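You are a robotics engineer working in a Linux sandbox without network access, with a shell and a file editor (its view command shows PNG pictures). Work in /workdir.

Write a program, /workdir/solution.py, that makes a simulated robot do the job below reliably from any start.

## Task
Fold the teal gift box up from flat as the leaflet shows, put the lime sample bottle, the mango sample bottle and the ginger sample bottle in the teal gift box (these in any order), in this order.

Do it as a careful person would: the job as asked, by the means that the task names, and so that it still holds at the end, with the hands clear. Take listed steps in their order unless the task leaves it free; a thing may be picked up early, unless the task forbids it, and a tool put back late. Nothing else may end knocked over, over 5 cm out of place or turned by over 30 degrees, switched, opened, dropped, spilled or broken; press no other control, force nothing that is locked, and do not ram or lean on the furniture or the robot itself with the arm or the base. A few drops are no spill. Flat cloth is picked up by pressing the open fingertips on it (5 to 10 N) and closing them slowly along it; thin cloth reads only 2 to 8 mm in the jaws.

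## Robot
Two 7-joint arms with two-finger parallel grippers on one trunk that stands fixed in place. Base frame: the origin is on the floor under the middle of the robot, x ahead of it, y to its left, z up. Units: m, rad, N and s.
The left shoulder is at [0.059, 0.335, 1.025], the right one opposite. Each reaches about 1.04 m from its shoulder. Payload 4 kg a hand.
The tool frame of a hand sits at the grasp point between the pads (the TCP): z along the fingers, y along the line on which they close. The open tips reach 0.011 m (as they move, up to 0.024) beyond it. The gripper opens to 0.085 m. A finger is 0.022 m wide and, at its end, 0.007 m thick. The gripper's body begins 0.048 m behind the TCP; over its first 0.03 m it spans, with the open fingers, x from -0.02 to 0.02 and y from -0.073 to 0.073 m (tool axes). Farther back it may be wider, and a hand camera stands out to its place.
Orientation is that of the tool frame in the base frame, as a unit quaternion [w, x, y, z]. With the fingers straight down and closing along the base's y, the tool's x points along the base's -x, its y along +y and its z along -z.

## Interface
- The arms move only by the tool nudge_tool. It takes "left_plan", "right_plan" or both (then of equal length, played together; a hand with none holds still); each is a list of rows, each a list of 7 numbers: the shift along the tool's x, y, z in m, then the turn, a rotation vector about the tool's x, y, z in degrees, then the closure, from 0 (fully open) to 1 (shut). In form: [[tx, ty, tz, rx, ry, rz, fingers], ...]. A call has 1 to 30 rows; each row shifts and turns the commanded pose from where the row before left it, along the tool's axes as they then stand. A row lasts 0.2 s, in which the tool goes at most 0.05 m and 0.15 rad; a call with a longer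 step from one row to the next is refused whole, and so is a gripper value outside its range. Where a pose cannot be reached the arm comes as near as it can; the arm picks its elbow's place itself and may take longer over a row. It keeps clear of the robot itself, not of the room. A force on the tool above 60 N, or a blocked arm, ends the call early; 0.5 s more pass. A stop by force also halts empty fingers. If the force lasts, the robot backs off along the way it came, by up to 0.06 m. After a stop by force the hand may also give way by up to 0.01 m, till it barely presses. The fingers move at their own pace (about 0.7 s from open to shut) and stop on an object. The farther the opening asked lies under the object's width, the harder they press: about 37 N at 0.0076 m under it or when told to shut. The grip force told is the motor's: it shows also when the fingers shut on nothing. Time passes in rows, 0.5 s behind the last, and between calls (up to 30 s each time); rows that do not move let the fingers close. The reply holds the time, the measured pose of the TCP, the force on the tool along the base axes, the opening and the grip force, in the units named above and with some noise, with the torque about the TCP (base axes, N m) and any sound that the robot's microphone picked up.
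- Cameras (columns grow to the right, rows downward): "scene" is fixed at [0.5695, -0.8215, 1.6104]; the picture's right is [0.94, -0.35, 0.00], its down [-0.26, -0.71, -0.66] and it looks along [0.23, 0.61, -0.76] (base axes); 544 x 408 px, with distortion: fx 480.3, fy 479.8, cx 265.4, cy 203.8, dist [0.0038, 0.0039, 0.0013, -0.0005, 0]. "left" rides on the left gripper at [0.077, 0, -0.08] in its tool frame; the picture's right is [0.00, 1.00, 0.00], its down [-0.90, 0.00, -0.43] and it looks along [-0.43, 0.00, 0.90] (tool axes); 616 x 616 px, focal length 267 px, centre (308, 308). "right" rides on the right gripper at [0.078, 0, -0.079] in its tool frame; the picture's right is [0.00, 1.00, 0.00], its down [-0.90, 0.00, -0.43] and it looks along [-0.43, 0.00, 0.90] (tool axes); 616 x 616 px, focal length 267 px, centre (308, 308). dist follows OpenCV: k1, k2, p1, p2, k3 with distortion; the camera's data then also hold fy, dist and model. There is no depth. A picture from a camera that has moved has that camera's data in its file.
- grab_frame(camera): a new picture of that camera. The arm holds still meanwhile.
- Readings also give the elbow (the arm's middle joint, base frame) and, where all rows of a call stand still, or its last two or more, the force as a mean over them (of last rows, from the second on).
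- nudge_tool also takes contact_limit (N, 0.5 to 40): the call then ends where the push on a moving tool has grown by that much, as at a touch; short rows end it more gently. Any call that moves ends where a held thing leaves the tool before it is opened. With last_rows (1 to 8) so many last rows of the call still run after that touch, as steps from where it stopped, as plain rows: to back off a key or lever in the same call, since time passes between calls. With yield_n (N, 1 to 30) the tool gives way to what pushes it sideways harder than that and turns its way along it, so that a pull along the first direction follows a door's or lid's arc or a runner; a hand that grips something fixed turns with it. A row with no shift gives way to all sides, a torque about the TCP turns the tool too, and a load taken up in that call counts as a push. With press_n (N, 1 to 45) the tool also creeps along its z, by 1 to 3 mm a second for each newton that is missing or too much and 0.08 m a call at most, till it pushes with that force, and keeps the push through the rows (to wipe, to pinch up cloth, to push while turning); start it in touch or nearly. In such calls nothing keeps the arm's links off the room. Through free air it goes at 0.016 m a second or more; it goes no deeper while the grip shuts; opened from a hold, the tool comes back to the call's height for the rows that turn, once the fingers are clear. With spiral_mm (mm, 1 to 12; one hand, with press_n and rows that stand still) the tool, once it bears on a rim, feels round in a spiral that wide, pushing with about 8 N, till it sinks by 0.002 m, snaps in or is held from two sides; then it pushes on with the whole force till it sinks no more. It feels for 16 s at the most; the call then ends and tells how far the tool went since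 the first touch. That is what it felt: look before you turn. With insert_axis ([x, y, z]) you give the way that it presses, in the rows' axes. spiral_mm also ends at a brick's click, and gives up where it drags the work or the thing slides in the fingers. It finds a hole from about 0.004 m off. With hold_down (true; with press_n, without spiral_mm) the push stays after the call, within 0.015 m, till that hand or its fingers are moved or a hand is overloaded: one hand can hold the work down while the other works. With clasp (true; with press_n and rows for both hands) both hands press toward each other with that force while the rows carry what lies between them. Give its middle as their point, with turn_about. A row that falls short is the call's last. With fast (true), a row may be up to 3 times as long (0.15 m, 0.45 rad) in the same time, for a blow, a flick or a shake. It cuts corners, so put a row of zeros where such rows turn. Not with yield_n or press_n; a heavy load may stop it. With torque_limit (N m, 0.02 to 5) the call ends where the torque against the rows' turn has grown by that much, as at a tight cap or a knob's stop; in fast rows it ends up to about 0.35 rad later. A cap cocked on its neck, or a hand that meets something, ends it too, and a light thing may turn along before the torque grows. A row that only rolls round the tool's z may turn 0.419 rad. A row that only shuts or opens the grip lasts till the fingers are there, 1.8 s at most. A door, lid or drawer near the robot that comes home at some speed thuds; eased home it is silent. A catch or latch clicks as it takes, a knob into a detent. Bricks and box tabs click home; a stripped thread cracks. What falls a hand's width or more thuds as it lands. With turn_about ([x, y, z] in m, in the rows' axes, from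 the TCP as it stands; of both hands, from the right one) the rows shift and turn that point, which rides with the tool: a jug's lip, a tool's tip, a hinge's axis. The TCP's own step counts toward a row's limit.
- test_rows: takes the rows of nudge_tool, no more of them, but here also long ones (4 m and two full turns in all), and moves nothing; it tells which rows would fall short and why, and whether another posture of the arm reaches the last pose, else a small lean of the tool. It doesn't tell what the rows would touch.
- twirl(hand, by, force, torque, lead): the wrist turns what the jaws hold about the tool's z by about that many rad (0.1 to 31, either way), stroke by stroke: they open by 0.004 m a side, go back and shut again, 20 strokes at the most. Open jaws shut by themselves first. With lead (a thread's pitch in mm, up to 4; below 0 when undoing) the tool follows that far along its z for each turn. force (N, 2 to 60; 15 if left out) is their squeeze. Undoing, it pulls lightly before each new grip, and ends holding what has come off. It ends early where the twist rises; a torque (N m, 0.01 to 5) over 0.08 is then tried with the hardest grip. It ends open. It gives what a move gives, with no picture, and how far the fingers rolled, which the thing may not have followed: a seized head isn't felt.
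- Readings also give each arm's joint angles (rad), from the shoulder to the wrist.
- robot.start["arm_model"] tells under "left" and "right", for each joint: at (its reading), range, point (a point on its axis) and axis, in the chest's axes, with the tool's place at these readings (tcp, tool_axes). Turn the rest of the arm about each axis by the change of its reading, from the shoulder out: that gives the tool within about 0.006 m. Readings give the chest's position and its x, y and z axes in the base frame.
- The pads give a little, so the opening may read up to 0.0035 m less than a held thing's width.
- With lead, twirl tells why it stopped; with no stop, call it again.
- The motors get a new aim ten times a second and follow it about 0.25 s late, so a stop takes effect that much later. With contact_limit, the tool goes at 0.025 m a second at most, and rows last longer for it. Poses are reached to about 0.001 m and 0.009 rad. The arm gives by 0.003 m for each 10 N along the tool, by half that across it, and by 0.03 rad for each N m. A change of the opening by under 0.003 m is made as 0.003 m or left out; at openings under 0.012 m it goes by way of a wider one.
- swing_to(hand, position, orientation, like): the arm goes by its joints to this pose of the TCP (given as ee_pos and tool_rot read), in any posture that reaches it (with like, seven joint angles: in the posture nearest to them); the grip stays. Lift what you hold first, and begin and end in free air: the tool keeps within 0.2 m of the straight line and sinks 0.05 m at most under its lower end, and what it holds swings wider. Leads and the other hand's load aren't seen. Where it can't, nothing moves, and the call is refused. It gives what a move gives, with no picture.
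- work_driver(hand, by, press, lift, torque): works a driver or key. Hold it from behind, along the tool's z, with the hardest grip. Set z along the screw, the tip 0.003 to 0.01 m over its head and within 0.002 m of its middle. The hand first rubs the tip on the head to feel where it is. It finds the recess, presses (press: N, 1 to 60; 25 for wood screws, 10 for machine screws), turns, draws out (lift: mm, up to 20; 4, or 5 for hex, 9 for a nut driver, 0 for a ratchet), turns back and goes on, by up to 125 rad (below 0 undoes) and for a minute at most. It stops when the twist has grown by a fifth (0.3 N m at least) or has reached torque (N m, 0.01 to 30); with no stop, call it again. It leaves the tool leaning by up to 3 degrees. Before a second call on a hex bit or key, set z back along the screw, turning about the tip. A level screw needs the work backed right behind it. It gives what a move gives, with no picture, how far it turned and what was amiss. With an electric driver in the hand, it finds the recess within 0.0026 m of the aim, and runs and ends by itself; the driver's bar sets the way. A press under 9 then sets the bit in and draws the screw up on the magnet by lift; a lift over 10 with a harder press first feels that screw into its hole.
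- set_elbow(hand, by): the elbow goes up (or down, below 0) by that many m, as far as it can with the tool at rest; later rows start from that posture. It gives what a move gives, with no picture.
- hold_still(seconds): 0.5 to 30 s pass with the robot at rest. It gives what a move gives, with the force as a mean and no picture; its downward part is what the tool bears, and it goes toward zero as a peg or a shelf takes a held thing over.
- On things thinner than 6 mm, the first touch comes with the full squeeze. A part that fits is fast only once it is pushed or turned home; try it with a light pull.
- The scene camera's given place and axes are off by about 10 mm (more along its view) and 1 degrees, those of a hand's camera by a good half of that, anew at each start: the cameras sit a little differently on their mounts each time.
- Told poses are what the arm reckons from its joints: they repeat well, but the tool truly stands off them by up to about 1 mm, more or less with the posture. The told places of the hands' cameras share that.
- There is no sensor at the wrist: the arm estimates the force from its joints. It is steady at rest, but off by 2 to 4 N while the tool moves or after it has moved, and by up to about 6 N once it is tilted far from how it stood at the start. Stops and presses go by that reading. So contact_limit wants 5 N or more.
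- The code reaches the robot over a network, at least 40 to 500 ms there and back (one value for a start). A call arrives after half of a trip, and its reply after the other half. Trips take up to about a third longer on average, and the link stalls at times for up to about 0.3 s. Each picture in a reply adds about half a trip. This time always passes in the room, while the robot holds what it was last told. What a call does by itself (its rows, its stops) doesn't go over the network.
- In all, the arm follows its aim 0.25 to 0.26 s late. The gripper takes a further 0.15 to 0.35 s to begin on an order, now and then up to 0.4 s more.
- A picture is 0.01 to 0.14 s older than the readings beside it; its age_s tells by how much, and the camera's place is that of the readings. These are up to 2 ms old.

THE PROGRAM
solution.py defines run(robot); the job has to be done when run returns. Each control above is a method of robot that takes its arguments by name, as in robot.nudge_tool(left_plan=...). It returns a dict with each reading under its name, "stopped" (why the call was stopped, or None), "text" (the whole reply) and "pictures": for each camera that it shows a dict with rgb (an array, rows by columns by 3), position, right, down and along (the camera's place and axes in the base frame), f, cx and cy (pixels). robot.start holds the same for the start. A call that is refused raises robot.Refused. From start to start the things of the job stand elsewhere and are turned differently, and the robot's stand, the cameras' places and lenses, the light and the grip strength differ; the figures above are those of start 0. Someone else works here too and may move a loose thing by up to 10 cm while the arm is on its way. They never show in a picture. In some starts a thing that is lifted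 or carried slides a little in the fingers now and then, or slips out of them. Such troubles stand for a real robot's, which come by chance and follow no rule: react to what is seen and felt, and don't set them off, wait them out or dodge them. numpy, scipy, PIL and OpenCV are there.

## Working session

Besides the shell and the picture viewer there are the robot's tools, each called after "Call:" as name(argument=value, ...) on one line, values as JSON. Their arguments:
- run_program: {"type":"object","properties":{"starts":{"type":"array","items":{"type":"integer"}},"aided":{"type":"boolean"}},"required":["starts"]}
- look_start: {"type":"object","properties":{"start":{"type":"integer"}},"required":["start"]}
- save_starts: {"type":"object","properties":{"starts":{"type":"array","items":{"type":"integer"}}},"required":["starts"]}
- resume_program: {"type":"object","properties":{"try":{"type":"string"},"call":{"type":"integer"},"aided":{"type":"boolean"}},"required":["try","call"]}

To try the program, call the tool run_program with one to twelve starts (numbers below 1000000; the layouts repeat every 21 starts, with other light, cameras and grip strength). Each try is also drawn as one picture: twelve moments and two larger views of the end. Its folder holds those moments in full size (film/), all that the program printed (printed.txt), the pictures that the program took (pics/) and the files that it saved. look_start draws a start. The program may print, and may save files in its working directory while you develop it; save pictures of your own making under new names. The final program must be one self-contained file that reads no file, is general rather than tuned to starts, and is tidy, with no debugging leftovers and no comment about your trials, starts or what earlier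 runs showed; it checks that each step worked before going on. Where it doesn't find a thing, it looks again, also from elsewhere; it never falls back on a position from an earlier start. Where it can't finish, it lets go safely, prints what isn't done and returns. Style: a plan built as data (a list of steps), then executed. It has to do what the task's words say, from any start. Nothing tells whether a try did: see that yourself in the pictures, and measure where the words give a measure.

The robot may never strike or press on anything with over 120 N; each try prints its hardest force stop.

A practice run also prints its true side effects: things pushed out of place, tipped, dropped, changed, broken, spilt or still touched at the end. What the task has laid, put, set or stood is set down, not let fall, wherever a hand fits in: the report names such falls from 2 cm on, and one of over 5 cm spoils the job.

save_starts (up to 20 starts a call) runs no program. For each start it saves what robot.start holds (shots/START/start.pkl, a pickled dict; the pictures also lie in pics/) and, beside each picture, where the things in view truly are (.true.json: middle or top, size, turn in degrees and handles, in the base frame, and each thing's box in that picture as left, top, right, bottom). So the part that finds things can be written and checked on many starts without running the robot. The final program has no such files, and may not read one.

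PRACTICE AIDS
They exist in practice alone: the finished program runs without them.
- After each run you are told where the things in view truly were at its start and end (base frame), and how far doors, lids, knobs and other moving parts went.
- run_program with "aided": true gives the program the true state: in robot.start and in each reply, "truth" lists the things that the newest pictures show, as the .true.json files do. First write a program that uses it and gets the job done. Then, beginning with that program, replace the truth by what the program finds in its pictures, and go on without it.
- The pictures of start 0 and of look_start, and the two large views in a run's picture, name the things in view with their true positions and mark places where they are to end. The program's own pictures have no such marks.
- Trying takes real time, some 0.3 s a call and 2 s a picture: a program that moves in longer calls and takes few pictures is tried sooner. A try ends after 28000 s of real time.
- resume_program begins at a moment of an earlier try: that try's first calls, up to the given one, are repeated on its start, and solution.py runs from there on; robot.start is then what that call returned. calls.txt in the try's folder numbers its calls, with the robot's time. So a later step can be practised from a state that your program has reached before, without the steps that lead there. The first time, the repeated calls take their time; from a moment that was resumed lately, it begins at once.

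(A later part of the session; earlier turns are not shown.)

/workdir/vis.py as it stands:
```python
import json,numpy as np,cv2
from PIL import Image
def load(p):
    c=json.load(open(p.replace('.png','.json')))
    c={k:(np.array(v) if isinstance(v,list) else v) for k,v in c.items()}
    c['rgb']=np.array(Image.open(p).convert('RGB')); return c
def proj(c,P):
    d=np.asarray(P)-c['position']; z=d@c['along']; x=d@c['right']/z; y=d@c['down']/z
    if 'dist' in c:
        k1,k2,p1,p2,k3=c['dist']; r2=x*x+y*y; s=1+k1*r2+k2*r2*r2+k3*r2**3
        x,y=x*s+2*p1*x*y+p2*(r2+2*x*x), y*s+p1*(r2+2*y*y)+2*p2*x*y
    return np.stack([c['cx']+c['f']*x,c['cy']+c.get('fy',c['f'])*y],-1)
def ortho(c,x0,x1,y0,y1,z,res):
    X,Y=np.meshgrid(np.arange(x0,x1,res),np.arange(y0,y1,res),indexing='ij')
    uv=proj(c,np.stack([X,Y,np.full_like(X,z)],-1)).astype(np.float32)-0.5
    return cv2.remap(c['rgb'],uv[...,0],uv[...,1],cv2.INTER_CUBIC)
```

View /workdir/v/a.png

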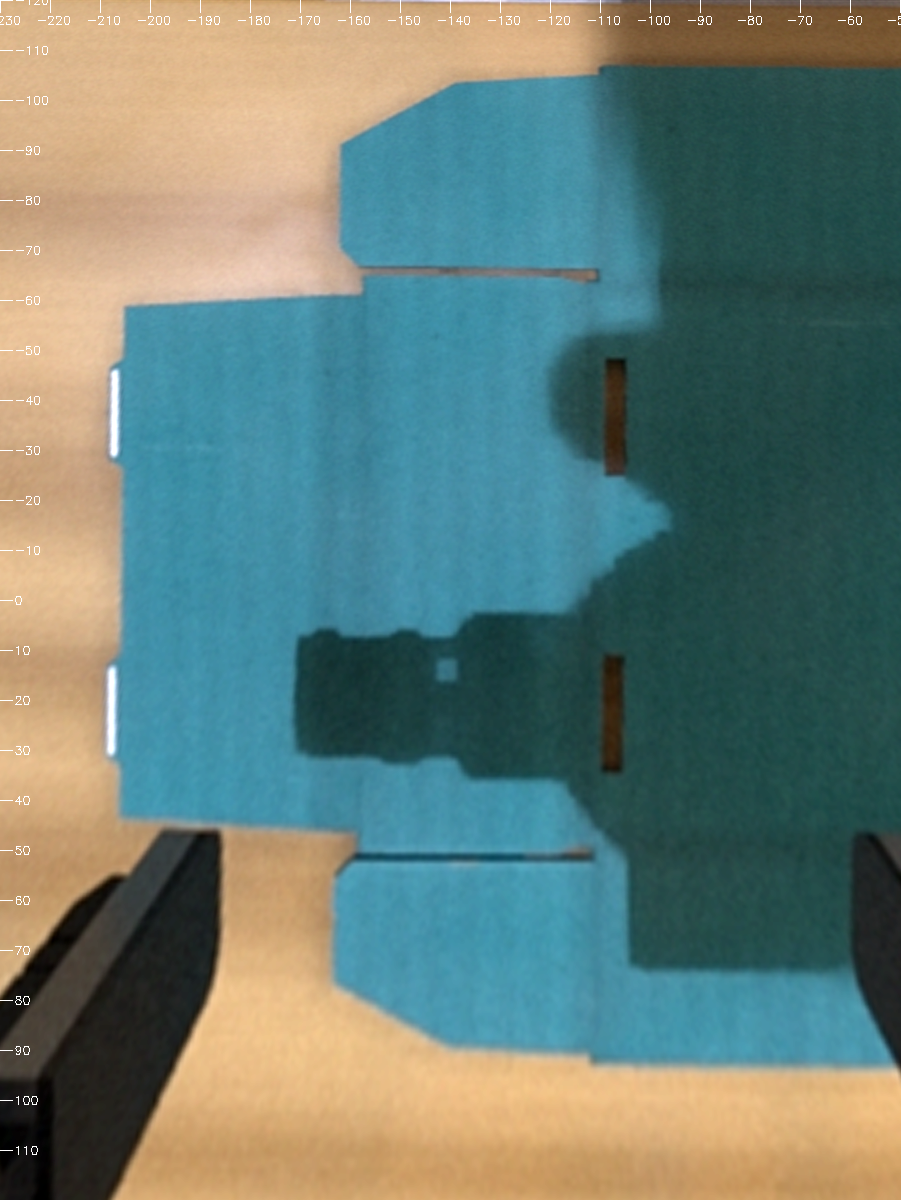

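View /workdir/v/b.png

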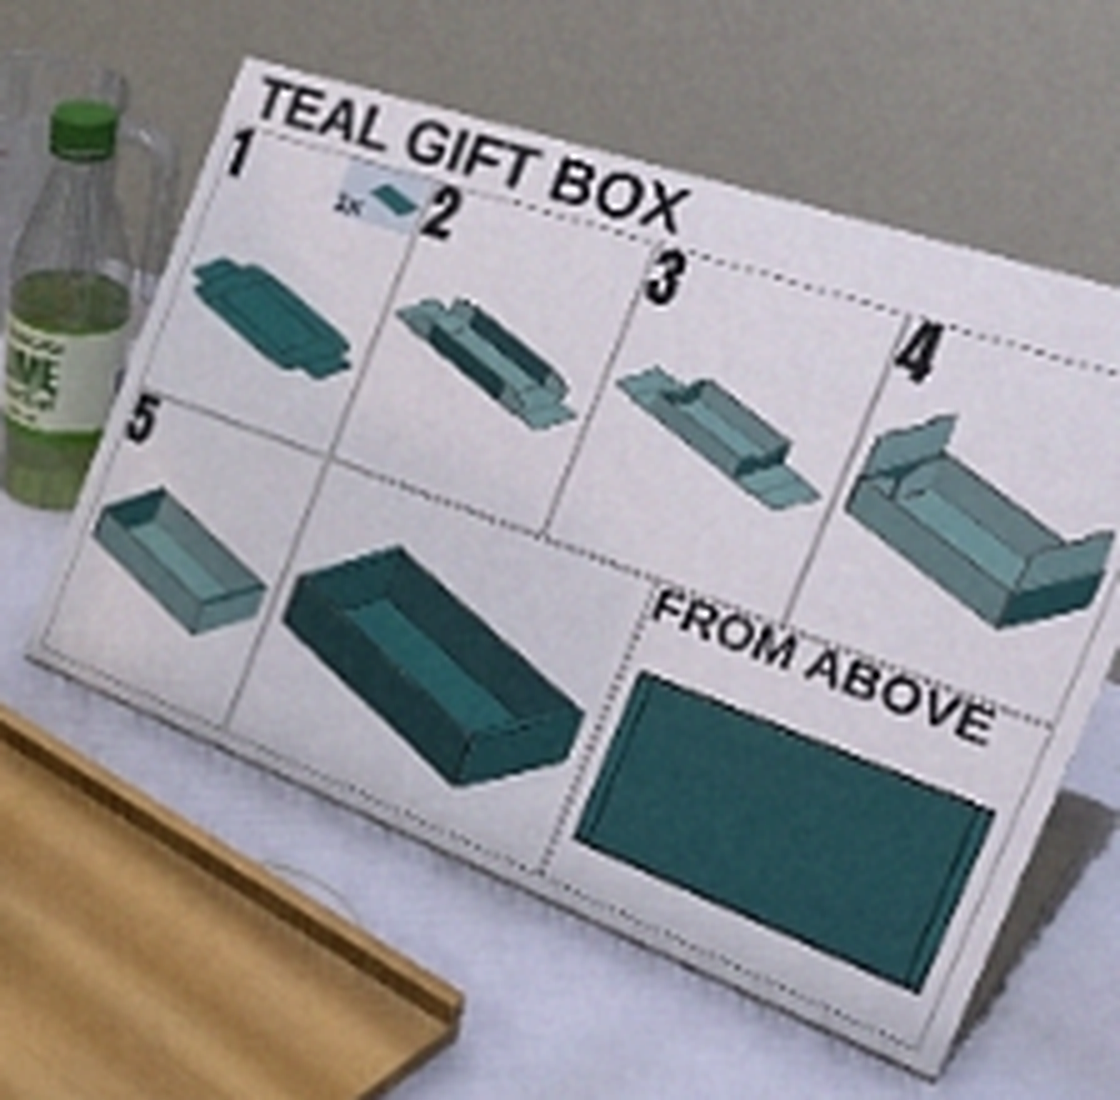

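```bash
cd /workdir; cat runs/002_start0/pics/00[24]_right.json; python3 - <<'E'
from vis import *
res=0.0005
out=[]
for p in ['runs/002_start0/pics/002_right.png','runs/002_start0/pics/000_right.png','runs/002_start0/pics/000_scene.png']:
    c=load(p)
    im=ortho(c,0.545,0.805,-0.405,0.075,0.725,res)
    im=np.clip(im*1.8,0,255).astype(np.uint8)
    for i in range(20,im.shape[0],40):
        cv2.line(im,(0,i),(12,i),(255,255,255),1); cv2.putText(im,str(round((0.545+i*res-0.675)*1000)),(14,i+4),0,0.4,(255,255,255))
    for j in range(0,im.shape[1],40):
        cv2.line(im,(j,0),(j,12),(255,255,255),1); cv2.putText(im,str(round((-0.405+j*res+0.165)*1000)),(j-14,24),0,0.35,(255,255,255))
    out.append(im)
Image.fromarray(np.vstack(out)).save('v/a.png')
E
```

```text
{"position": [0.6411, -0.1641, 0.9991], "right": [0.0012, 1.0, 0.0005], "down": [0.9025, -0.0013, 0.4307], "along": [0.4307, -0.0, -0.9025], "f": 267.4, "cx": 308.0, "cy": 308.0, "age_s": 0.022}{"position": [0.6218, -0.2895, 0.8788], "right": [0.0006, 1.0, 0.0011], "down": [0.9025, -0.001, 0.4307], "along": [0.4307, 0.0007, -0.9025], "f": 267.4, "cx": 308.0, "cy": 308.0, "age_s": 0.023}
```

View /workdir/v/a.png

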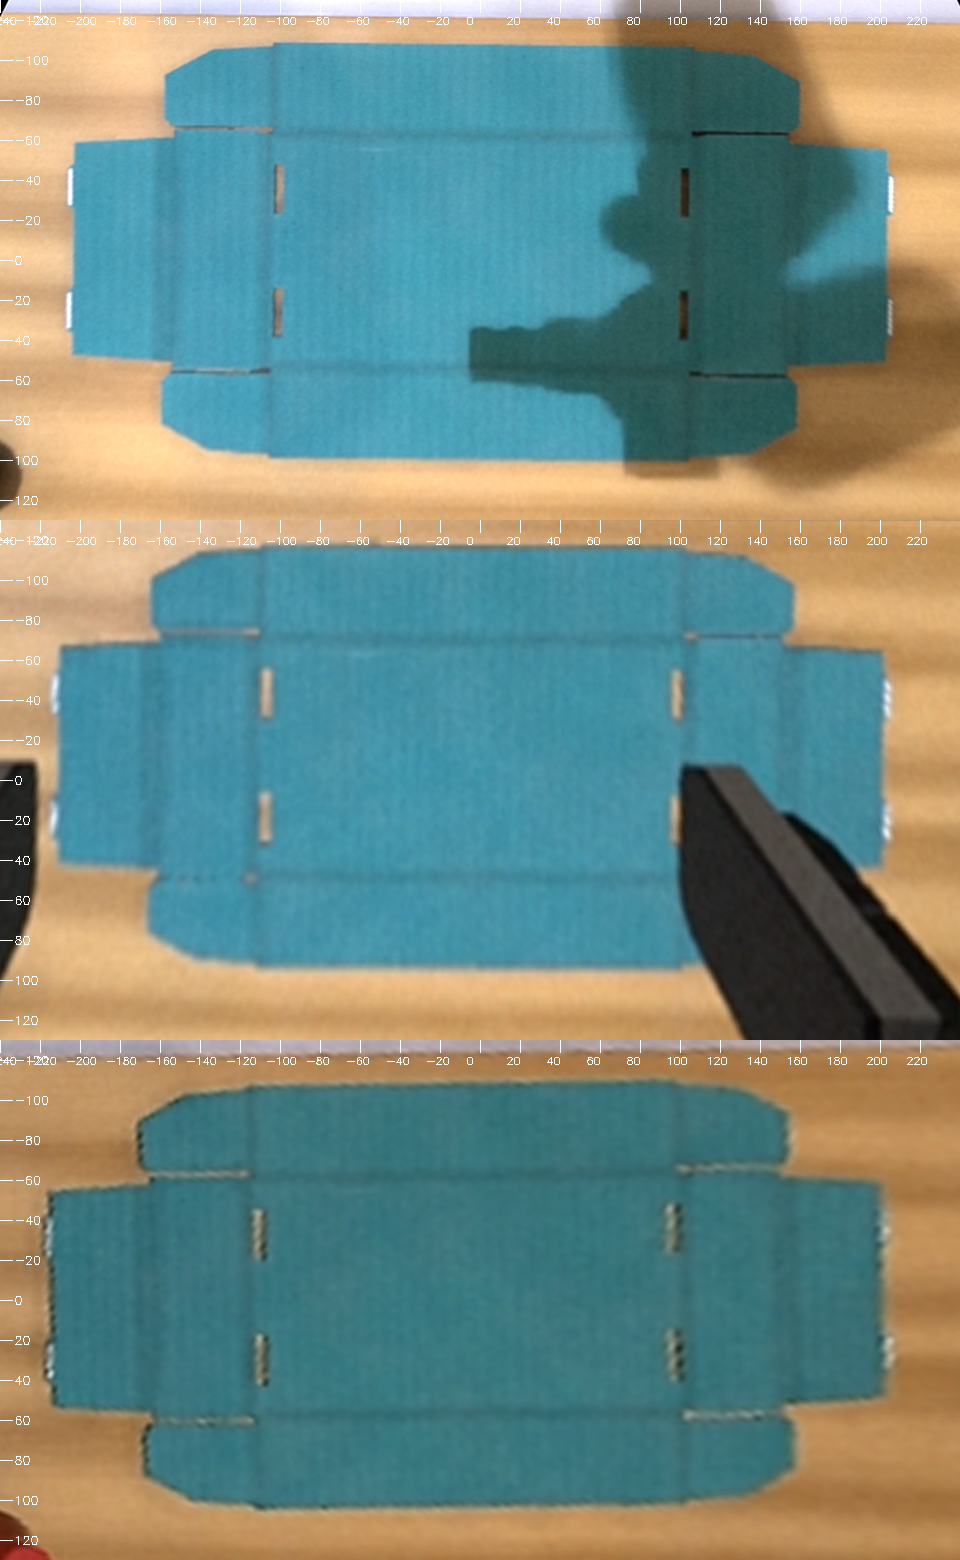

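```bash
cd /workdir; cat > lib.py <<'E'
import numpy as np
from scipy.spatial.transform import Rotation as Rot
np.set_printoptions(precision=4,suppress=True,linewidth=200)
def q2R(q): return Rot.from_quat([q[1],q[2],q[3],q[0]]).as_matrix()
DOWN=np.diag([-1.,1,-1])
def rz(a): return Rot.from_euler('z',a,degrees=True).as_matrix()
def ry(a): return Rot.from_euler('y',a,degrees=True).as_matrix()
def rx(a): return Rot.from_euler('x',a,degrees=True).as_matrix()
def V(*a): return np.array(a,float)
def tipz(w): return 0.011+np.sqrt(0.0575**2-(w/2-0.0055)**2)-0.044
def clo(w): return float(np.clip(1-w/0.085,0,1))
SHORT={'front wall':'F','back wall':'B','right front ear':'rfe','right back ear':'rbe','left front ear':'lfe','left back ear':'lbe','right outer wall':'rO','right wall top':'rT','right inner wall':'rI','left outer wall':'lO','left wall top':'lT','left inner wall':'lI'}
class Bot:
    def __init__(s,robot):
        s.robot=robot; s.r=robot.start; s.n=0; s.T={}
        s.cmd={}; s.w={}
        for h in('left','right'):
            s.cmd[h]=s.pose(h); s.w[h]=s.r[h+'_gripper_width']
            if s.w[h]<0.004: s.w[h]=0
        s.take(s.r)
    def pose(s,h): return np.array(s.r[h+'_ee_pos']),q2R(s.r[h+'_tool_rot'])
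    def take(s,r):
        if 'left_ee_pos' in r: s.r=r
        t=r.get('truth')
        s.now={}
        if t:
            for x in (t['things'] if isinstance(t,dict) else t): s.T[x['name']]=x; s.now[x['name']]=x
    def tr(s):
        o=''
        b=s.now.get('teal gift box')
        if b: o+=f"box {b['centre']} yaw {b['yaw']} tilt {b['tilt']} "
        for k,v in SHORT.items():
            x=s.now.get('teal gift box '+k)
            if x: o+=f"{v}={x['now']:.0f} "
        return o
    def log(s,tag,hs=('left','right')):
        r=s.r; o=f"[{s.n}] {r['time_s']:.1f} {tag}:"
        for h in hs:
            p,R=s.pose(h); e=(p-s.cmd[h][0])*1000; ea=np.degrees(Rot.from_matrix(s.cmd[h][1].T@R).magnitude())
            o+=f" {h[0].upper()} e({e[0]:.1f},{e[1]:.1f},{e[2]:.1f};{ea:.1f}) F{r[h+'_force']} w{r[h+'_gripper_width']*1000:.1f}"
        if r['stopped']: o+=' STOP '+str(r['stopped'])
        ex=[l for l in r['text'].split('\n') if not l.startswith(('time_s','left_','right_','chest','left joints','right joints'))]
        print(o,' '.join(ex),'|',s.tr())
    def pic(s,cam):
        r=s.robot.grab_frame(camera=cam); s.n+=1; s.take(r); print(f'[{s.n}] pic',cam,s.tr()); return r['pictures'][cam]
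    def rows(s,h,poses):
        p0,R0=s.cmd[h]; out=[]
        for p,R,w in poses:
            out.append([float(x) for x in (*(R0.T@(p-p0)),*Rot.from_matrix(R0.T@R).as_rotvec(degrees=True),clo(w))]); p0,R0=p,R
        return out
    def move(s,tag='',left=None,right=None,step=0.04,turn=0.13,**o):
        """left/right: list of (p,R,w) waypoints (equal length if both)"""
        P={h:(v if isinstance(v,list) else [v]) for h,v in(('left',left),('right',right)) if v is not None}
        D={h:[] for h in P}; cur={h:(*s.cmd[h],s.w[h]) for h in P}
        for i in range(max(len(v) for v in P.values())):
            W={h:v[min(i,len(v)-1)] for h,v in P.items()}
            W={h:(np.array(v[0],float),v[1],v[2] if len(v)>2 else cur[h][2]) for h,v in W.items()}
            rv={h:Rot.from_matrix(cur[h][1].T@W[h][1]).as_rotvec() for h in P}
            n=max(1,*[int(np.ceil(max(np.linalg.norm(W[h][0]-cur[h][0])/step,np.linalg.norm(rv[h])/turn)-1e-6)) for h in P])
            for h in P:
                for k in range(1,n+1):
                    D[h].append((cur[h][0]+(W[h][0]-cur[h][0])*k/n,cur[h][1]@Rot.from_rotvec(rv[h]*k/n).as_matrix(),W[h][2]))
                cur[h]=W[h]
        N=len(next(iter(D.values())))
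        for a in range(0,N,30):
            r=s.robot.nudge_tool(**{h+'_plan':s.rows(h,D[h][a:a+30]) for h in P},**o); s.n+=1; s.take(r)
            for h in P:
                p,R,w=D[h][a:a+30][-1]; s.cmd[h]=(p,R); s.w[h]=w
            s.log(tag,tuple(P))
            if r['stopped'] or 'press_n' in o or 'yield_n' in o:
                for h in P: s.cmd[h]=s.pose(h)
            if r['stopped']: break
        return r
    def still(s,t=0.5):
        r=s.robot.hold_still(seconds=t); s.n+=1; s.take(r); s.log('still'); return r
def at(tip,R,w=0.0,off=(0,0,0)):
    """pose whose point (off + tip length along z) lies at tip"""
    return (np.array(tip,float)-R@(V(*off)+V(0,0,tipz(w))),R,w)
E
cat > solution.py <<'E'
import sys; sys.path.insert(0,'/workdir')
from lib import *
def run(robot):
    b=Bot(robot)
    print(robot.start['truth'] if not isinstance(robot.start['truth'],list) else len(robot.start['truth']))
    C=V(0.675,-0.165,0.722)
    # holder
    Rh=rx(30)@DOWN
    b.move('hover',right=at(C+V(0.02,-0.05,0.03),Rh,0))
    b.move('touch',right=at(C+V(0.02,-0.05,-0.01),Rh,0),step=0.003,contact_limit=6)
    print(b.r['text'])
    for i in range(2): b.move('zero',right=(*b.cmd['right'],0))
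    p,R=b.cmd['right']
    b.move('down2',right=(p+V(0,0,-0.002),R,0))
    for i in range(3): b.move('zero',right=(*b.cmd['right'],0))
    Rw=rx(-20)@rz(-90)@DOWN
    b.move('whover',left=at(C+V(-0.135,0.07,0.06),Rw,0))
    b.pic('left'); b.pic('right'); b.pic('scene')
    b.move('wdown',left=at(C+V(-0.121,0.07,0.015),Rw,0))
    b.move('wtouch',left=at(C+V(-0.121,0.07,-0.01),Rw,0),step=0.002,contact_limit=5)
    print(b.r['text'])
    b.still()
    b.pic('left'); b.pic('right')
E
```

```text
(no output)
```

Call:
run_program(starts=[0], aided=true)

```text
start 0: the program ran to its end; ended at 26 s after 17 calls; force stops 0; side effects: gift tray is still touched; picture: runs/003_start0/film.png
truly, at the start (base frame, m): teal gift box middle [0.675, -0.165, 0.723], turned -90.0 degrees; lime sample bottle middle [0.672, 0.194, 0.768], turned -5.0 degrees; teal gift box inside top [0.679, -0.165, 0.725], turned -90.0 degrees; mango sample bottle middle [0.768, 0.238, 0.768], turned 52.0 degrees; ginger sample bottle middle [0.791, -0.437, 0.768], turned 42.0 degrees; teal gift box front wall middle [0.589, -0.165, 0.723], turned to 0.0 degrees (shut 90.0, open 0.0); teal gift box right front ear middle [0.591, -0.302, 0.723], turned to 0.0 degrees (shut 90.0, open 0.0); teal gift box right outer wall middle [0.675, -0.303, 0.723], turned to 0.0 degrees (shut 90.0, open 0.0); teal gift box right wall top middle [0.675, -0.33, 0.723], turned to 0.0 degrees (shut 90.0, open 0.0); teal gift box right inner wall middle [0.675, -0.357, 0.723], turned to 0.0 degrees (shut 90.0, open 0.0); teal gift box left front ear middle [0.591, -0.028, 0.723], turned to 0.0 degrees (shut 90.0, open 0.0); teal gift box left inner wall middle [0.675, 0.026, 0.723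], turned to 0.0 degrees (shut 90.0, open 0.0); bamboo board middle [0.73, -0.165, 0.722], turned -90.0 degrees; teal gift box left outer wall middle [0.675, -0.028, 0.723], turned to 0.0 degrees (shut 90.0, open 0.0); teal gift box left wall top middle [0.675, 0.0, 0.723], turned to 0.0 degrees (shut 90.0, open 0.0); teal gift box back wall middle [0.761, -0.165, 0.723], turned to 0.0 degrees (shut 90.0, open 0.0)
truly, at the end (base frame, m): teal gift box middle [0.675, -0.165, 0.723], turned -90.0 degrees; lime sample bottle middle [0.672, 0.194, 0.768], turned -5.0 degrees; teal gift box inside top [0.679, -0.165, 0.725], turned -90.0 degrees; mango sample bottle middle [0.768, 0.238, 0.768], turned 52.0 degrees; ginger sample bottle middle [0.791, -0.437, 0.768], turned 42.0 degrees; bamboo board middle [0.73, -0.165, 0.722], turned -90.0 degrees; teal gift box right outer wall middle [0.675, -0.303, 0.723], turned to 0.0 degrees (shut 90.0, open 0.0); teal gift box back wall middle [0.761, -0.165, 0.723], turned to 0.0 degrees (shut 90.0, open 0.0); teal gift box left front ear middle [0.591, -0.029, 0.723], turned to -0.0 degrees (shut 90.0, open 0.0); teal gift box right back ear middle [0.76, -0.302, 0.723], turned to 0.0 degrees (shut 90.0, open 0.0); teal gift box right wall top middle [0.675, -0.33, 0.723], turned to -0.0 degrees (shut 90.0, open 0.0); teal gift box front wall middle [0.59, -0.165, 0.723], turned to 0.0 degrees (shut 90.0, open 0.0); teal gift box right front ear middle [0.591, -0.302, 0.723], turned to 0.0 degrees (shut 90.0, open 0.0); teal gift box right inner wall middle [0.675, -0.357, 0.723], turned to -0.0 degrees (shut 90.0, open 0.0); teal gift box left outer wall middle [0.675, -0.028, 0.723], turned to 0.0 degrees (shut 90.0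, open 0.0); teal gift box left wall top middle [0.675, -0.001, 0.723], turned to -0.0 degrees (shut 90.0, open 0.0)
truly, parts that move: teal gift box front wall turns from 90 (shut) to 0 (open) degrees: 0 at the start, 0 to 0 on the way, 0 at the end; teal gift box right front ear turns from 90 (shut) to 0 (open) degrees: 0 at the start, 0 to 0 on the way, 0 at the end; teal gift box right outer wall turns from 90 (shut) to 0 (open) degrees: 0 at the start, 0 to 0 on the way, 0 at the end; teal gift box right wall top turns from 90 (shut) to 0 (open) degrees: 0 at the start, 0 to 0 on the way, -0 at the end; teal gift box right inner wall turns from 90 (shut) to 0 (open) degrees: 0 at the start, 0 to 0 on the way, -0 at the end; teal gift box left front ear turns from 90 (shut) to 0 (open) degrees: 0 at the start, 0 to 0 on the way, -0 at the end; teal gift box left inner wall turns from 90 (shut) to 0 (open) degrees: 0 at the start, 0 to 0 on the way, 0 at the end; teal gift box left outer wall turns from 90 (shut) to 0 (open) degrees: 0 at the start, 0 to 0 on the way, 0 at the end
.8;0.1) F[-2.0, 0.6, 4.9] w0.0  | box [0.675, -0.165, 0.723] yaw -90.0 tilt 0 F=0 B=0 rfe=0 rbe=0 lfe=-0 lbe=0 rO=0 rT=-0 rI=-0 lO=0 
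[9] 17.0 whover: L e(-5.4,40.7,33.9;12.8) F[0.3, -0.7, 1.8] w0.0 left hand out of reach, approached as far as the arm can: row 12 (row 12: joint 7 at its end (1 is at the shoulder); short by 0.024 m and 0.105 rad) | box [0.675, -0.165, 0.723] yaw -90.0 tilt 0 F=0 B=0 rfe=0 rbe=0 lfe=-0 rO=0 rT=-0 rI=-0 lO=0 lT=-0 
[10] pic left box [0.675, -0.165, 0.723] yaw -90.0 tilt 0 F=0 B=0 rfe=0 rbe=0 lfe=-0 rO=0 rT=-0 rI=-0 lO=0 lT=-0 
[11] pic right box [0.675, -0.165, 0.723] yaw -90.0 tilt 0 F=0 B=0 rfe=0 rbe=0 lfe=-0 rO=0 rT=-0 rI=-0 lO=0 lT=-0 
[12] pic scene box [0.675, -0.165, 0.723] yaw -90.0 tilt 0 F=0 B=0 rfe=0 rbe=0 lfe=-0 rO=0 rT=-0 rI=-0 lO=0 lT=-0 
[13] 20.0 wdown: L e(-17.1,42.1,72.8;13.4) F[0.4, -0.1, 1.3] w0.0 left hand out of reach, approached as far as the arm can: row 1 (row 1: joint 7 at its end (1 is at the shoulder); short by 0.017 m and 0.0 rad) | box [0.675, -0.165, 0.723] yaw -90.0 tilt 0 F=0 B=0 rfe=0 rbe=0 lfe=-0 rO=0 rT=-0 rI=-0 lO=0 lT=-0 
[14] 23.5 wtouch: L e(-18.4,43.6,73.1;13.4) F[1.5, 1.0, 2.5] w0.0  | box [0.675, -0.165, 0.723] yaw -90.0 tilt 0 F=0 B=0 rfe=0 rbe=0 lfe=-0 rO=0 rT=-0 rI=-0 lO=0 lT=-0 
time_s: 23.5
left_ee_pos: [0.5356, -0.0431, 0.8079]
left_tool_rot: [0.108, 0.613, 0.775, -0.108]
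left_force: [1.5, 1.0, 2.5]
left_torque: [0.05, 0.05, 0.06]
left_gripper_width: 0.0
left_grip_force: 29.8
left_joint angles: [-0.003, 1.637, -1.885, 1.454, 1.67, 1.567, 3.054]
left_elbow: [0.48, 0.345, 1.003]
right_ee_pos: [0.6957, -0.2261, 0.7474]
right_tool_rot: [0.001, 0.0, 0.966, 0.258]
right_force: [-1.9, 0.8, 5.2]
right_torque: [-0.2, -0.04, -0.03]
right_gripper_width: 0.0
right_grip_force: 27.0
right_joint angles: [-0.419, 1.33, -0.925, 1.033, 0.433, 1.026, 2.983]
right_elbow: [0.4292, -0.503, 1.1301]
left joints allow a turn about the tool's z of: [0.0, -6.109]
chest position: [0.0, 0.0001, 1.0248]
chest axes: [[1.0, 0.0, 0.0001], [0.0, 1.0, 0.0], [-0.0001, 0.0, 1.0]]
[15] 24.9 still: L e(-18.4,43.6,73.2;13.3) F[1.5, 1.1, 2.7] w0.0 R e(0.4,-0.2,1.8;0.1) F[-1.9, 0.8, 5.2] w0.0  | box [0.675, -0.165, 0.723] yaw -90.0 tilt 0 F=0 B=0 rfe=0 rbe=0 lfe=-0 rO=0 rT=-0 rI=-0 lO=0 lT=-0 
[16] pic left box [0.675, -0.165, 0.723] yaw -90.0 tilt 0 F=0 B=0 rfe=0 rbe=0 lfe=-0 rO=0 rT=-0 rI=-0 lO=0 lT=-0 
[17] pic right box [0.675, -0.165, 0.723] yaw -90.0 tilt 0 F=0 B=0 rfe=0 rbe=0 lfe=-0 rO=0 rT=-0 rI=-0 lO=0 lT=-0
```

```bash
cd /workdir; d=$(ls -d runs/*|tail -1); echo $d; cut -c1-400 $d/printed.txt; ls $d/pics
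```

```text
runs/003_start0
16
[1] 2.9 hover: R e(-0.1,-0.4,-0.8;0.1) F[0.0, 0.1, 0.3] w0.0  | box [0.675, -0.165, 0.723] yaw -90.0 tilt 0 F=0 B=0 rfe=0 rbe=0 lfe=0 lbe=0 rO=0 rT=0 rI=0 lO=0 
[2] 6.2 touch: R e(0.3,1.2,14.6;0.1) F[-1.6, 0.9, 2.8] w0.0 STOP stopped in row 12 (right hand): the force on the tool changed by as much as was asked; the commanded pose now lies on the row's line, as far along as the tool got stopped in row 12 (right hand): the force on the tool changed by as much as was asked; the commanded pose now lies on the row's line, as far along as the tool got | box [0.
time_s: 6.2
left_ee_pos: [0.504, 0.2029, 1.0458]
left_tool_rot: [0.0, 0.0, 1.0, 0.0]
left_force: [-1.7, -0.2, 2.3]
left_torque: [0.29, -0.27, 0.05]
left_gripper_width: 0.0851
left_grip_force: 0.1
left_joint angles: [-0.166, 0.463, -0.707, 1.375, 0.298, 1.412, 2.606]
left_elbow: [0.2401, 0.367, 1.4031]
right_ee_pos: [0.6953, -0.2259, 0.7476]
right_tool_rot: [0.0, 0.0, 0.966, 0.258]
right_force: [-1.6, 0.9, 2.8]
right_torque: [-0.22, -0.01, -0.01]
right_gripper_width: 0.0
right_grip_force: 26.7
right_joint angles: [-0.417, 1.33, -0.925, 1.033, 0.433, 1.028, 2.983]
right_elbow: [0.4289, -0.502, 1.1301]
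right joints allow a turn about the tool's z of: [6.283, -0.175]
chest position: [0.0001, 0.0001, 1.0248]
chest axes: [[1.0, 0.0, 0.0], [0.0, 1.0, 0.0], [0.0, 0.0, 1.0]]
stopped in row 12 (right hand): the force on the tool changed by as much as was asked; the commanded pose now lies on the row's line, as far along as the tool got
[3] 7.3 zero: R e(0.0,0.0,0.1;0.0) F[-1.5, 1.1, 2.8] w0.0  | box [0.675, -0.165, 0.723] yaw -90.0 tilt 0 F=0 B=0 rfe=0 rbe=0 lfe=-0 lbe=0 rO=0 rT=-0 rI=-0 lO=0 
[4] 8.4 zero: R e(0.1,-0.1,0.1;0.0) F[-1.5, 1.1, 2.8] w0.0  | box [0.675, -0.165, 0.723] yaw -90.0 tilt 0 F=0 B=0 rfe=0 rbe=0 lfe=-0 lbe=0 rO=0 rT=-0 rI=-0 lO=0 
[5] 9.5 down2: R e(0.3,-0.1,1.8;0.1) F[-2.0, 0.7, 4.8] w0.0  | box [0.675, -0.165, 0.723] yaw -90.0 tilt 0 F=0 B=0 rfe=0 rbe=0 lfe=-0 lbe=0 rO=0 rT=-0 rI=-0 lO=0 
[6] 10.6 zero: R e(0.3,-0.2,1.8;0.1) F[-2.0, 0.7, 5.0] w0.0  | box [0.675, -0.165, 0.723] yaw -90.0 tilt 0 F=0 B=0 rfe=0 rbe=0 lfe=-0 lbe=0 rO=0 rT=-0 rI=-0 lO=0 
[7] 11.8 zero: R e(0.3,-0.2,1.8;0.1) F[-2.0, 0.7, 5.0] w0.0  | box [0.675, -0.165, 0.723] yaw -90.0 tilt 0 F=0 B=0 rfe=0 rbe=0 lfe=-0 lbe=0 rO=0 rT=-0 rI=-0 lO=0 
[8] 12.9 zero: R e(0.3,-0.2,1.8;0.1) F[-2.0, 0.6, 4.9] w0.0  | box [0.675, -0.165, 0.723] yaw -90.0 tilt 0 F=0 B=0 rfe=0 rbe=0 lfe=-0 lbe=0 rO=0 rT=-0 rI=-0 lO=0 
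[9] 17.0 whover: L e(-5.4,40.7,33.9;12.8) F[0.3, -0.7, 1.8] w0.0 left hand out of reach, approached as far as the arm can: row 12 (row 12: joint 7 at its end (1 is at the shoulder); short by 0.024 m and 0.105 rad) | box [0.675, -0.165, 0.723] yaw -90.0 tilt 0 F=0 B=0 rfe=0 rbe=0 lfe=-0 rO=0 rT=-0 rI=-0 lO=0 lT=-0 
[10] pic left box [0.675, -0.165, 0.723] yaw -90.0 tilt 0 F=0 B=0 rfe=0 rbe=0 lfe=-0 rO=0 rT=-0 rI=-0 lO=0 lT=-0 
[11] pic right box [0.675, -0.165, 0.723] yaw -90.0 tilt 0 F=0 B=0 rfe=0 rbe=0 lfe=-0 rO=0 rT=-0 rI=-0 lO=0 lT=-0 
[12] pic scene box [0.675, -0.165, 0.723] yaw -90.0 tilt 0 F=0 B=0 rfe=0 rbe=0 lfe=-0 rO=0 rT=-0 rI=-0 lO=0 lT=-0 
[13] 20.0 wdown: L e(-17.1,42.1,72.8;13.4) F[0.4, -0.1, 1.3] w0.0 left hand out of reach, approached as far as the arm can: row 1 (row 1: joint 7 at its end (1 is at the shoulder); short by 0.017 m and 0.0 rad) | box [0.675, -0.165, 0.723] yaw -90.0 tilt 0 F=0 B=0 rfe=0 rbe=0 lfe=-0 rO=0 rT=-0 rI=-0 lO=0 lT=-0 
[14] 23.5 wtouch: L e(-18.4,43.6,73.1;13.4) F[1.5, 1.0, 2.5] w0.0  | box [0.675, -0.165, 0.723] yaw -90.0 tilt 0 F=0 B=0 rfe=0 rbe=0 lfe=-0 rO=0 rT=-0 rI=-0 lO=0 lT=-0 
time_s: 23.5
left_ee_pos: [0.5356, -0.0431, 0.8079]
left_tool_rot: [0.108, 0.613, 0.775, -0.108]
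left_force: [1.5, 1.0, 2.5]
left_torque: [0.05, 0.05, 0.06]
left_gripper_width: 0.0
left_grip_force: 29.8
left_joint angles: [-0.003, 1.637, -1.885, 1.454, 1.67, 1.567, 3.054]
left_elbow: [0.48, 0.345, 1.003]
right_ee_pos: [0.6957, -0.2261, 0.7474]
right_tool_rot: [0.001, 0.0, 0.966, 0.258]
right_force: [-1.9, 0.8, 5.2]
right_torque: [-0.2, -0.04, -0.03]
right_gripper_width: 0.0
right_grip_force: 27.0
right_joint angles: [-0.419, 1.33, -0.925, 1.033, 0.433, 1.026, 2.983]
right_elbow: [0.4292, -0.503, 1.1301]
left joints allow a turn about the tool's z of: [0.0, -6.109]
chest position: [0.0, 0.0001, 1.0248]
chest axes: [[1.0, 0.0, 0.0001], [0.0, 1.0, 0.0], [-0.0001, 0.0, 1.0]]
[15] 24.9 still: L e(-18.4,43.6,73.2;13.3) F[1.5, 1.1, 2.7] w0.0 R e(0.4,-0.2,1.8;0.1) F[-1.9, 0.8, 5.2] w0.0  | box [0.675, -0.165, 0.723] yaw -90.0 tilt 0 F=0 B=0 rfe=0 rbe=0 lfe=-0 rO=0 rT=-0 rI=-0 lO=0 lT=-0 
[16] pic left box [0.675, -0.165, 0.723] yaw -90.0 tilt 0 F=0 B=0 rfe=0 rbe=0 lfe=-0 rO=0 rT=-0 rI=-0 lO=0 lT=-0 
[17] pic right box [0.675, -0.165, 0.723] yaw -90.0 tilt 0 F=0 B=0 rfe=0 rbe=0 lfe=-0 rO=0 rT=-0 rI=-0 lO=0 lT=-0 
000_left.json
000_left.png
000_right.json
000_right.png
000_scene.json
000_scene.png
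013_left.json
013_left.png
014_right.json
014_right.png
015_scene.json
015_scene.png
020_left.json
020_left.png
021_right.json
021_right.png
```

```bash
cd /workdir; cat > mont.py <<'E'
import sys,glob
from PIL import Image,ImageDraw
# usage: mont.py rundir|last  [cols] [scale] [filter...]
a=sys.argv[1:]
d=sorted(glob.glob('runs/*'))[-1] if a[0]=='last' else sorted(glob.glob('runs/'+a[0]+'*'))[0]
cols=int(a[1]); sc=float(a[2]); 
fs=[f for f in sorted(glob.glob(d+'/pics/*.png')) if '/000_' not in f]
if len(a)>3:
    sel=[]
    for x in a[3:]:
        if ':' in x: sel+=eval('fs['+x+']')
        else: sel+=[f for f in fs if x in f.split('/')[-1]]
    fs=sel
ims=[Image.open(f).convert('RGB') for f in fs]
ims=[(i.crop((0,0,616,480)) if i.size==(616,616) else i) for i in ims]
w=int(616*sc);h=int(480*sc)
W=Image.new('RGB',(w*cols,h*((len(ims)+cols-1)//cols)))
for k,(f,i) in enumerate(zip(fs,ims)):
    s=min(w/i.size[0],h/i.size[1]); i=i.resize((int(i.size[0]*s),int(i.size[1]*s)),Image.LANCZOS).point(lambda v:int(255*(v/255)**0.65))
    ImageDraw.Draw(i).text((4,4),f.split('/')[-1],fill=(255,255,0)); W.paste(i,((k%cols)*w,(k//cols)*h))
W.save('v/a.png'); print(d,len(fs),W.size)
E
python3 mont.py last 3 1
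```

```text
runs/003_start0 5 (1848, 960)
```

View /workdir/v/a.png

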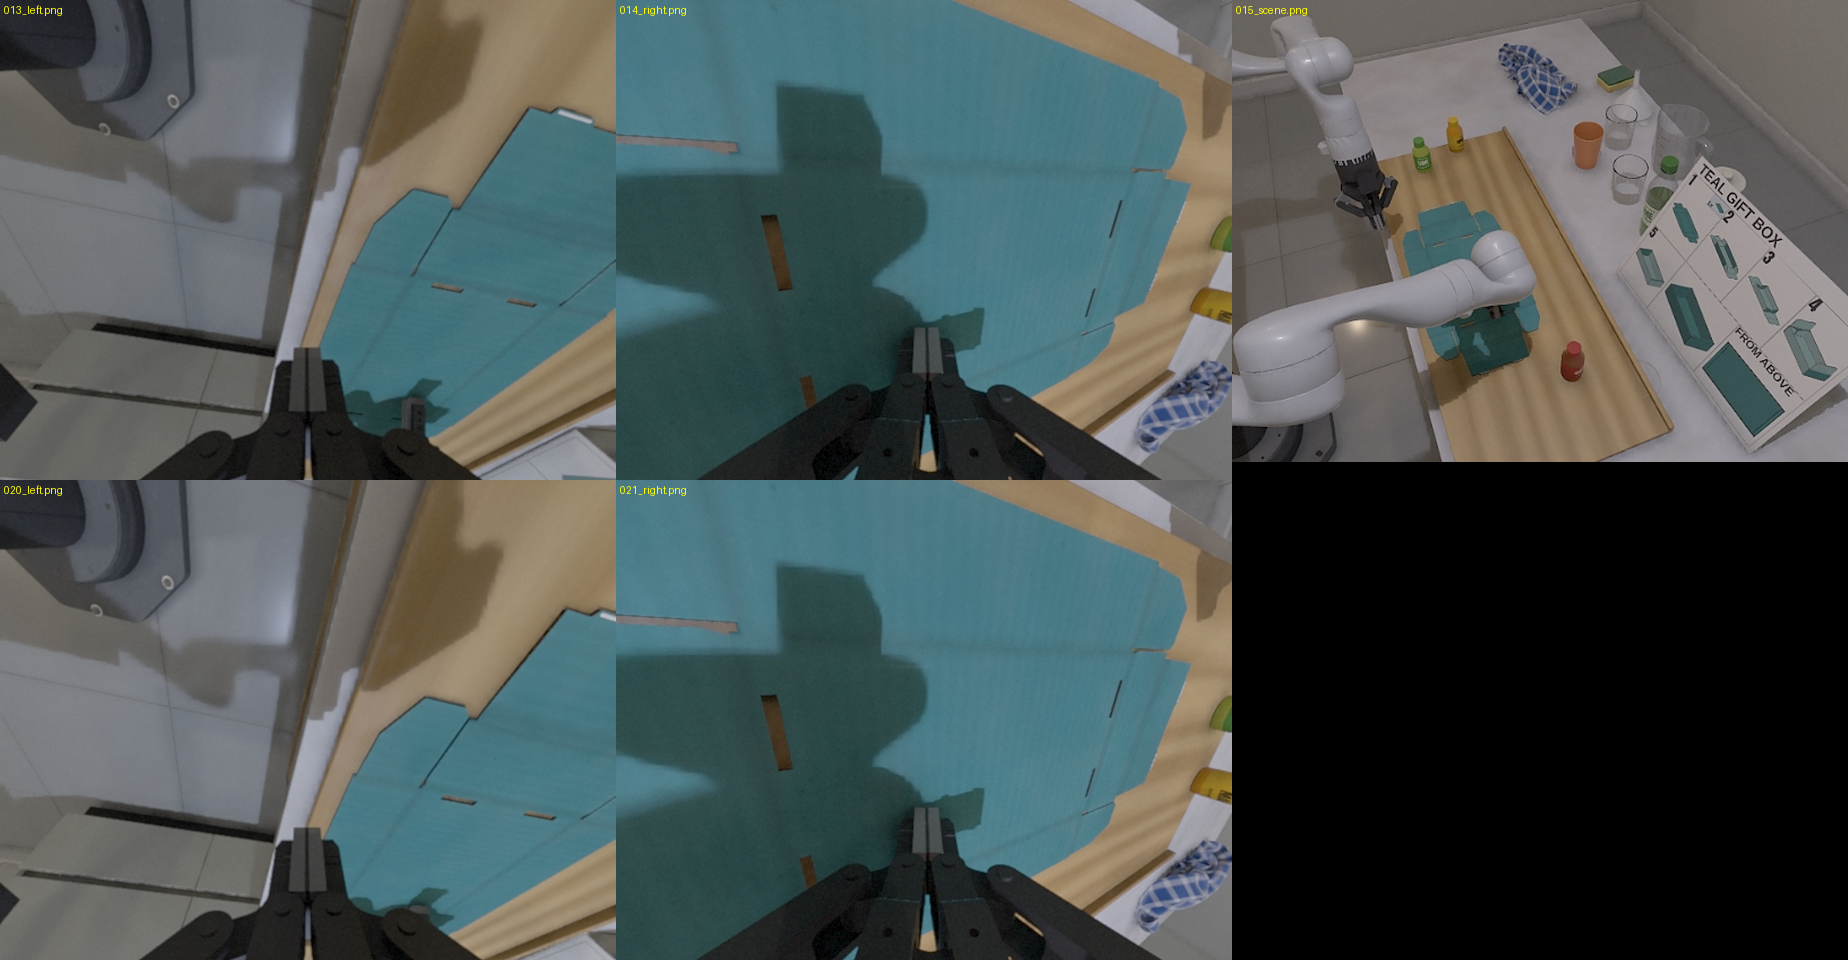

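```bash
cd /workdir; python3 - <<'E'
s=open('lib.py').read()
s=s.replace("class Bot:","""_F=open('log.txt','w')
def print(*a):
    _F.write(' '.join(str(x) for x in a)+'\\n'); _F.flush()
class Bot:""")
s=s.replace("""        if r['stopped']: o+=' STOP '+str(r['stopped'])\n""","")
s=s.replace("print(o,' '.join(ex),'|',s.tr())","print(o,' '.join(ex).replace('the force on the tool changed by as much as was asked; the commanded pose now lies on the row\\'s line, as far along as the tool got','touch')[:260],'|',s.tr())")
s=s.replace("""o+=f"box {b['centre']} yaw {b['yaw']} tilt {b['tilt']} \"""","""o+=f"({b['centre'][0]*1e3:.0f},{b['centre'][1]*1e3:.0f},{b['centre'][2]*1e3:.0f} y{b['yaw']+90:.0f} t{b['tilt']}) \"""")
s=s.replace("""if x: o+=f"{v}={x['now']:.0f} \"""","""if x and abs(x['now'])>0.5: o+=f"{v}={x['now']:.0f} \"""")
open('lib.py','w').write(s)
E
cat > lg <<'E'
#!/bin/bash
cd /workdir; d=$(ls -d runs/*|tail -1); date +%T; echo $d; cut -c1-${1:-330} $d/log.txt; tail -5 $d/printed.txt
E
chmod +x lg
cat > solution.py <<'E'
import sys; sys.path.insert(0,'/workdir')
from lib import *
def run(robot):
    b=Bot(robot)
    C=V(0.675,-0.165,0.722)
    Rh=rx(30)@DOWN
    Rw=DOWN
    b.move('hover',right=at(C+V(0.02,-0.07,0.02),Rh,0),left=at(C+V(-0.125,0.08,0.05),Rw,0))
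    b.move('touch',right=at(C+V(0.02,-0.07,-0.01),Rh,0),step=0.003,contact_limit=6)
    p,R=b.cmd['right']
    b.move('down',right=(p+V(0,0,-0.005),R,0))
    b.move('wdown',left=at(C+V(-0.125,0.08,0.01),Rw,0))
    b.move('wtouch',left=at(C+V(-0.125,0.08,-0.01),Rw,0),step=0.002,contact_limit=5)
    p,R=b.cmd['left']; print('tip z',p[2]-tipz(0))
    b.move('wup',left=(p+V(0,0,0.001),R,0))
    b.move('wedge',left=(p+V(0.012,0,0.001),R,0),step=0.001,contact_limit=5)
    p,R=b.cmd['left']; print('edge',p[0]+0.011-C[0])
    b.pic('left')
    L=0.048
    for a in (5,10,20,30,40,50,60):
        a_=np.radians(a)
        b.move(f'a{a}',left=(p+V(L*(1-np.cos(a_))+0.001,0,L*np.sin(a_)),R,0),step=0.003)
    b.pic('left');b.pic('right')
E
```

```text
(no output)
```

Call:
run_program(starts=[0], aided=true)

```text
start 0: the program ran to its end; ended at 27 s after 17 calls; force stops 0; side effects: gift tray is still touched; picture: runs/004_start0/film.png
truly, at the start (base frame, m): teal gift box middle [0.675, -0.165, 0.723], turned -90.0 degrees; lime sample bottle middle [0.672, 0.194, 0.768], turned -5.0 degrees; teal gift box inside top [0.679, -0.165, 0.725], turned -90.0 degrees; mango sample bottle middle [0.768, 0.238, 0.768], turned 52.0 degrees; ginger sample bottle middle [0.791, -0.437, 0.768], turned 42.0 degrees; teal gift box front wall middle [0.589, -0.165, 0.723], turned to 0.0 degrees (shut 90.0, open 0.0); teal gift box right front ear middle [0.591, -0.302, 0.723], turned to 0.0 degrees (shut 90.0, open 0.0); teal gift box right outer wall middle [0.675, -0.303, 0.723], turned to 0.0 degrees (shut 90.0, open 0.0); teal gift box right wall top middle [0.675, -0.33, 0.723], turned to 0.0 degrees (shut 90.0, open 0.0); teal gift box right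 inner wall middle [0.675, -0.357, 0.723], turned to 0.0 degrees (shut 90.0, open 0.0); teal gift box left front ear middle [0.591, -0.028, 0.723], turned to 0.0 degrees (shut 90.0, open 0.0); teal gift box left inner wall middle [0.675, 0.026, 0.723], turned to 0.0 degrees (shut 90.0, open 0.0); bamboo board middle [0.73, -0.165, 0.722], turned -90.0 degrees; teal gift box left outer wall middle [0.675, -0.028, 0.723], turned to 0.0 degrees (shut 90.0, open 0.0); teal gift box left wall top middle [0.675, 0.0, 0.723], turned to 0.0 degrees (shut 90.0, open 0.0); teal gift box back wall middle [0.761, -0.165, 0.723], turned to 0.0 degrees (shut 90.0, open 0.0)
truly, at the end (base frame, m): teal gift box middle [0.68, -0.165, 0.723], turned -92.0 degrees; lime sample bottle middle [0.672, 0.194, 0.768], turned -5.0 degrees; teal gift box inside top [0.684, -0.165, 0.725], turned -92.0 degrees; mango sample bottle middle [0.768, 0.238, 0.768], turned 52.0 degrees; ginger sample bottle middle [0.791, -0.437, 0.768], turned 42.0 degrees; teal gift box right outer wall middle [0.675, -0.303, 0.724], turned to 0.0 degrees (shut 90.0, open 0.0); teal gift box left front ear middle [0.601, -0.025, 0.724], turned to 0.0 degrees (shut 90.0, open 0.0); teal gift box right wall top middle [0.674, -0.33, 0.724], turned to -0.0 degrees (shut 90.0, open 0.0); teal gift box right back ear middle [0.759, -0.305, 0.724], turned to 0.0 degrees (shut 90.0, open 0.0); bamboo board middle [0.73, -0.165, 0.722], turned -90.0 degrees; teal gift box front wall middle [0.595, -0.162, 0.723], turned to 0.0 degrees (shut 90.0, open 0.0); teal gift box back wall middle [0.766, -0.169, 0.724], turned to 0.0 degrees (shut 90.0, open 0.0); teal gift box right inner wall middle [0.673, -0.357, 0.724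], turned to -0.0 degrees (shut 90.0, open 0.0); teal gift box right front ear middle [0.59, -0.299, 0.724], turned to 0.0 degrees (shut 90.0, open 0.0); teal gift box left outer wall middle [0.686, -0.028, 0.724], turned to 0.0 degrees (shut 90.0, open 0.0); teal gift box left wall top middle [0.687, 0.0, 0.724], turned to -0.0 degrees (shut 90.0, open 0.0)
truly, parts that move: teal gift box front wall turns from 90 (shut) to 0 (open) degrees: 0 at the start, 0 to 0 on the way, 0 at the end; teal gift box right front ear turns from 90 (shut) to 0 (open) degrees: 0 at the start, 0 to 0 on the way, 0 at the end; teal gift box right outer wall turns from 90 (shut) to 0 (open) degrees: 0 at the start, 0 to 0 on the way, 0 at the end; teal gift box right wall top turns from 90 (shut) to 0 (open) degrees: 0 at the start, 0 to 0 on the way, -0 at the end; teal gift box right inner wall turns from 90 (shut) to 0 (open) degrees: 0 at the start, 0 to 0 on the way, -0 at the end; teal gift box left front ear turns from 90 (shut) to 0 (open) degrees: 0 at the start, 0 to 0 on the way, 0 at the end; teal gift box left inner wall turns from 90 (shut) to 0 (open) degrees: 0 at the start, 0 to 0 on the way, 0 at the end; teal gift box left outer wall turns from 90 (shut) to 0 (open) degrees: 0 at the start, 0 to 0 on the way, 0 at the end
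```

```bash
cd /workdir; ./lg; python3 mont.py last 3 0.8
```

```text
10:55:44
runs/004_start0
[1] 2.8 hover: L e(0.6,-0.7,-1.0;0.2) F[0.1, 0.6, 1.3] w0.0 R e(-0.0,0.2,-0.5;0.3) F[0.2, 0.5, 1.4] w0.0  | (675,-165,723 y0 t0) 
[2] 5.3 touch: R e(0.5,0.4,14.7;0.3) F[0.5, -0.5, 3.4] w0.0 stopped in row 8 (right hand): touch | (675,-165,723 y0 t0) 
[3] 6.4 down: R e(0.2,0.2,4.3;0.2) F[-2.6, -0.9, 8.3] w0.0  | (675,-165,723 y0 t0) 
[4] 7.5 wdown: L e(0.9,-0.6,1.3;0.1) F[2.1, -0.5, 1.7] w0.0  | (675,-165,723 y0 t0) 
[5] 9.9 wtouch: L e(-0.2,-0.2,9.6;0.2) F[-1.4, 0.5, 2.9] w0.0 stopped in row 7 (left hand): touch | (675,-165,723 y0 t0) 
tip z 0.7215636479149833
[6] 11.0 wup: L e(-0.1,-0.1,0.2;0.0) F[-1.2, 0.2, 1.3] w0.0  | (675,-165,723 y0 t0) 
[7] 14.3 wedge: L e(0.2,0.5,-0.3;0.0) F[-0.3, -1.9, 0.2] w0.0  | (680,-165,723 y-2 t0) 
edge -0.10220000000000007
[8] pic left (680,-165,723 y-2 t0) 
[9] 16.3 a5: L e(0.1,-0.4,-0.4;0.0) F[-0.3, 1.0, -0.8] w0.0  | (680,-165,723 y-2 t0) 
[10] 17.6 a10: L e(0.3,-0.7,0.1;0.0) F[0.6, -2.1, -0.9] w0.0  | (680,-165,723 y-2 t0) 
[11] 19.1 a20: L e(0.5,-0.2,0.6;0.2) F[-0.3, 1.9, -0.3] w0.0  | (680,-165,723 y-2 t0) 
[12] 20.6 a30: L e(0.7,0.2,-0.1;0.1) F[0.2, 0.0, 0.4] w0.0  | (680,-165,723 y-2 t0) 
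[13] 22.1 a40: L e(-0.0,0.2,-0.4;0.0) F[-0.4, -0.3, 1.0] w0.0  | (680,-165,723 y-2 t0) 
[14] 23.6 a50: L e(0.3,0.8,0.2;0.0) F[-1.2, 0.2, 1.8] w0.0  | (680,-165,723 y-2 t0) 
[15] 25.1 a60: L e(0.5,0.2,-0.3;0.0) F[-0.1, -0.5, 0.5] w0.0  | (680,-165,723 y-2 t0) 
[16] pic left (680,-165,723 y-2 t0) 
[17] pic right (680,-165,723 y-2 t0) 
runs/004_start0 3 (1476, 384)
```

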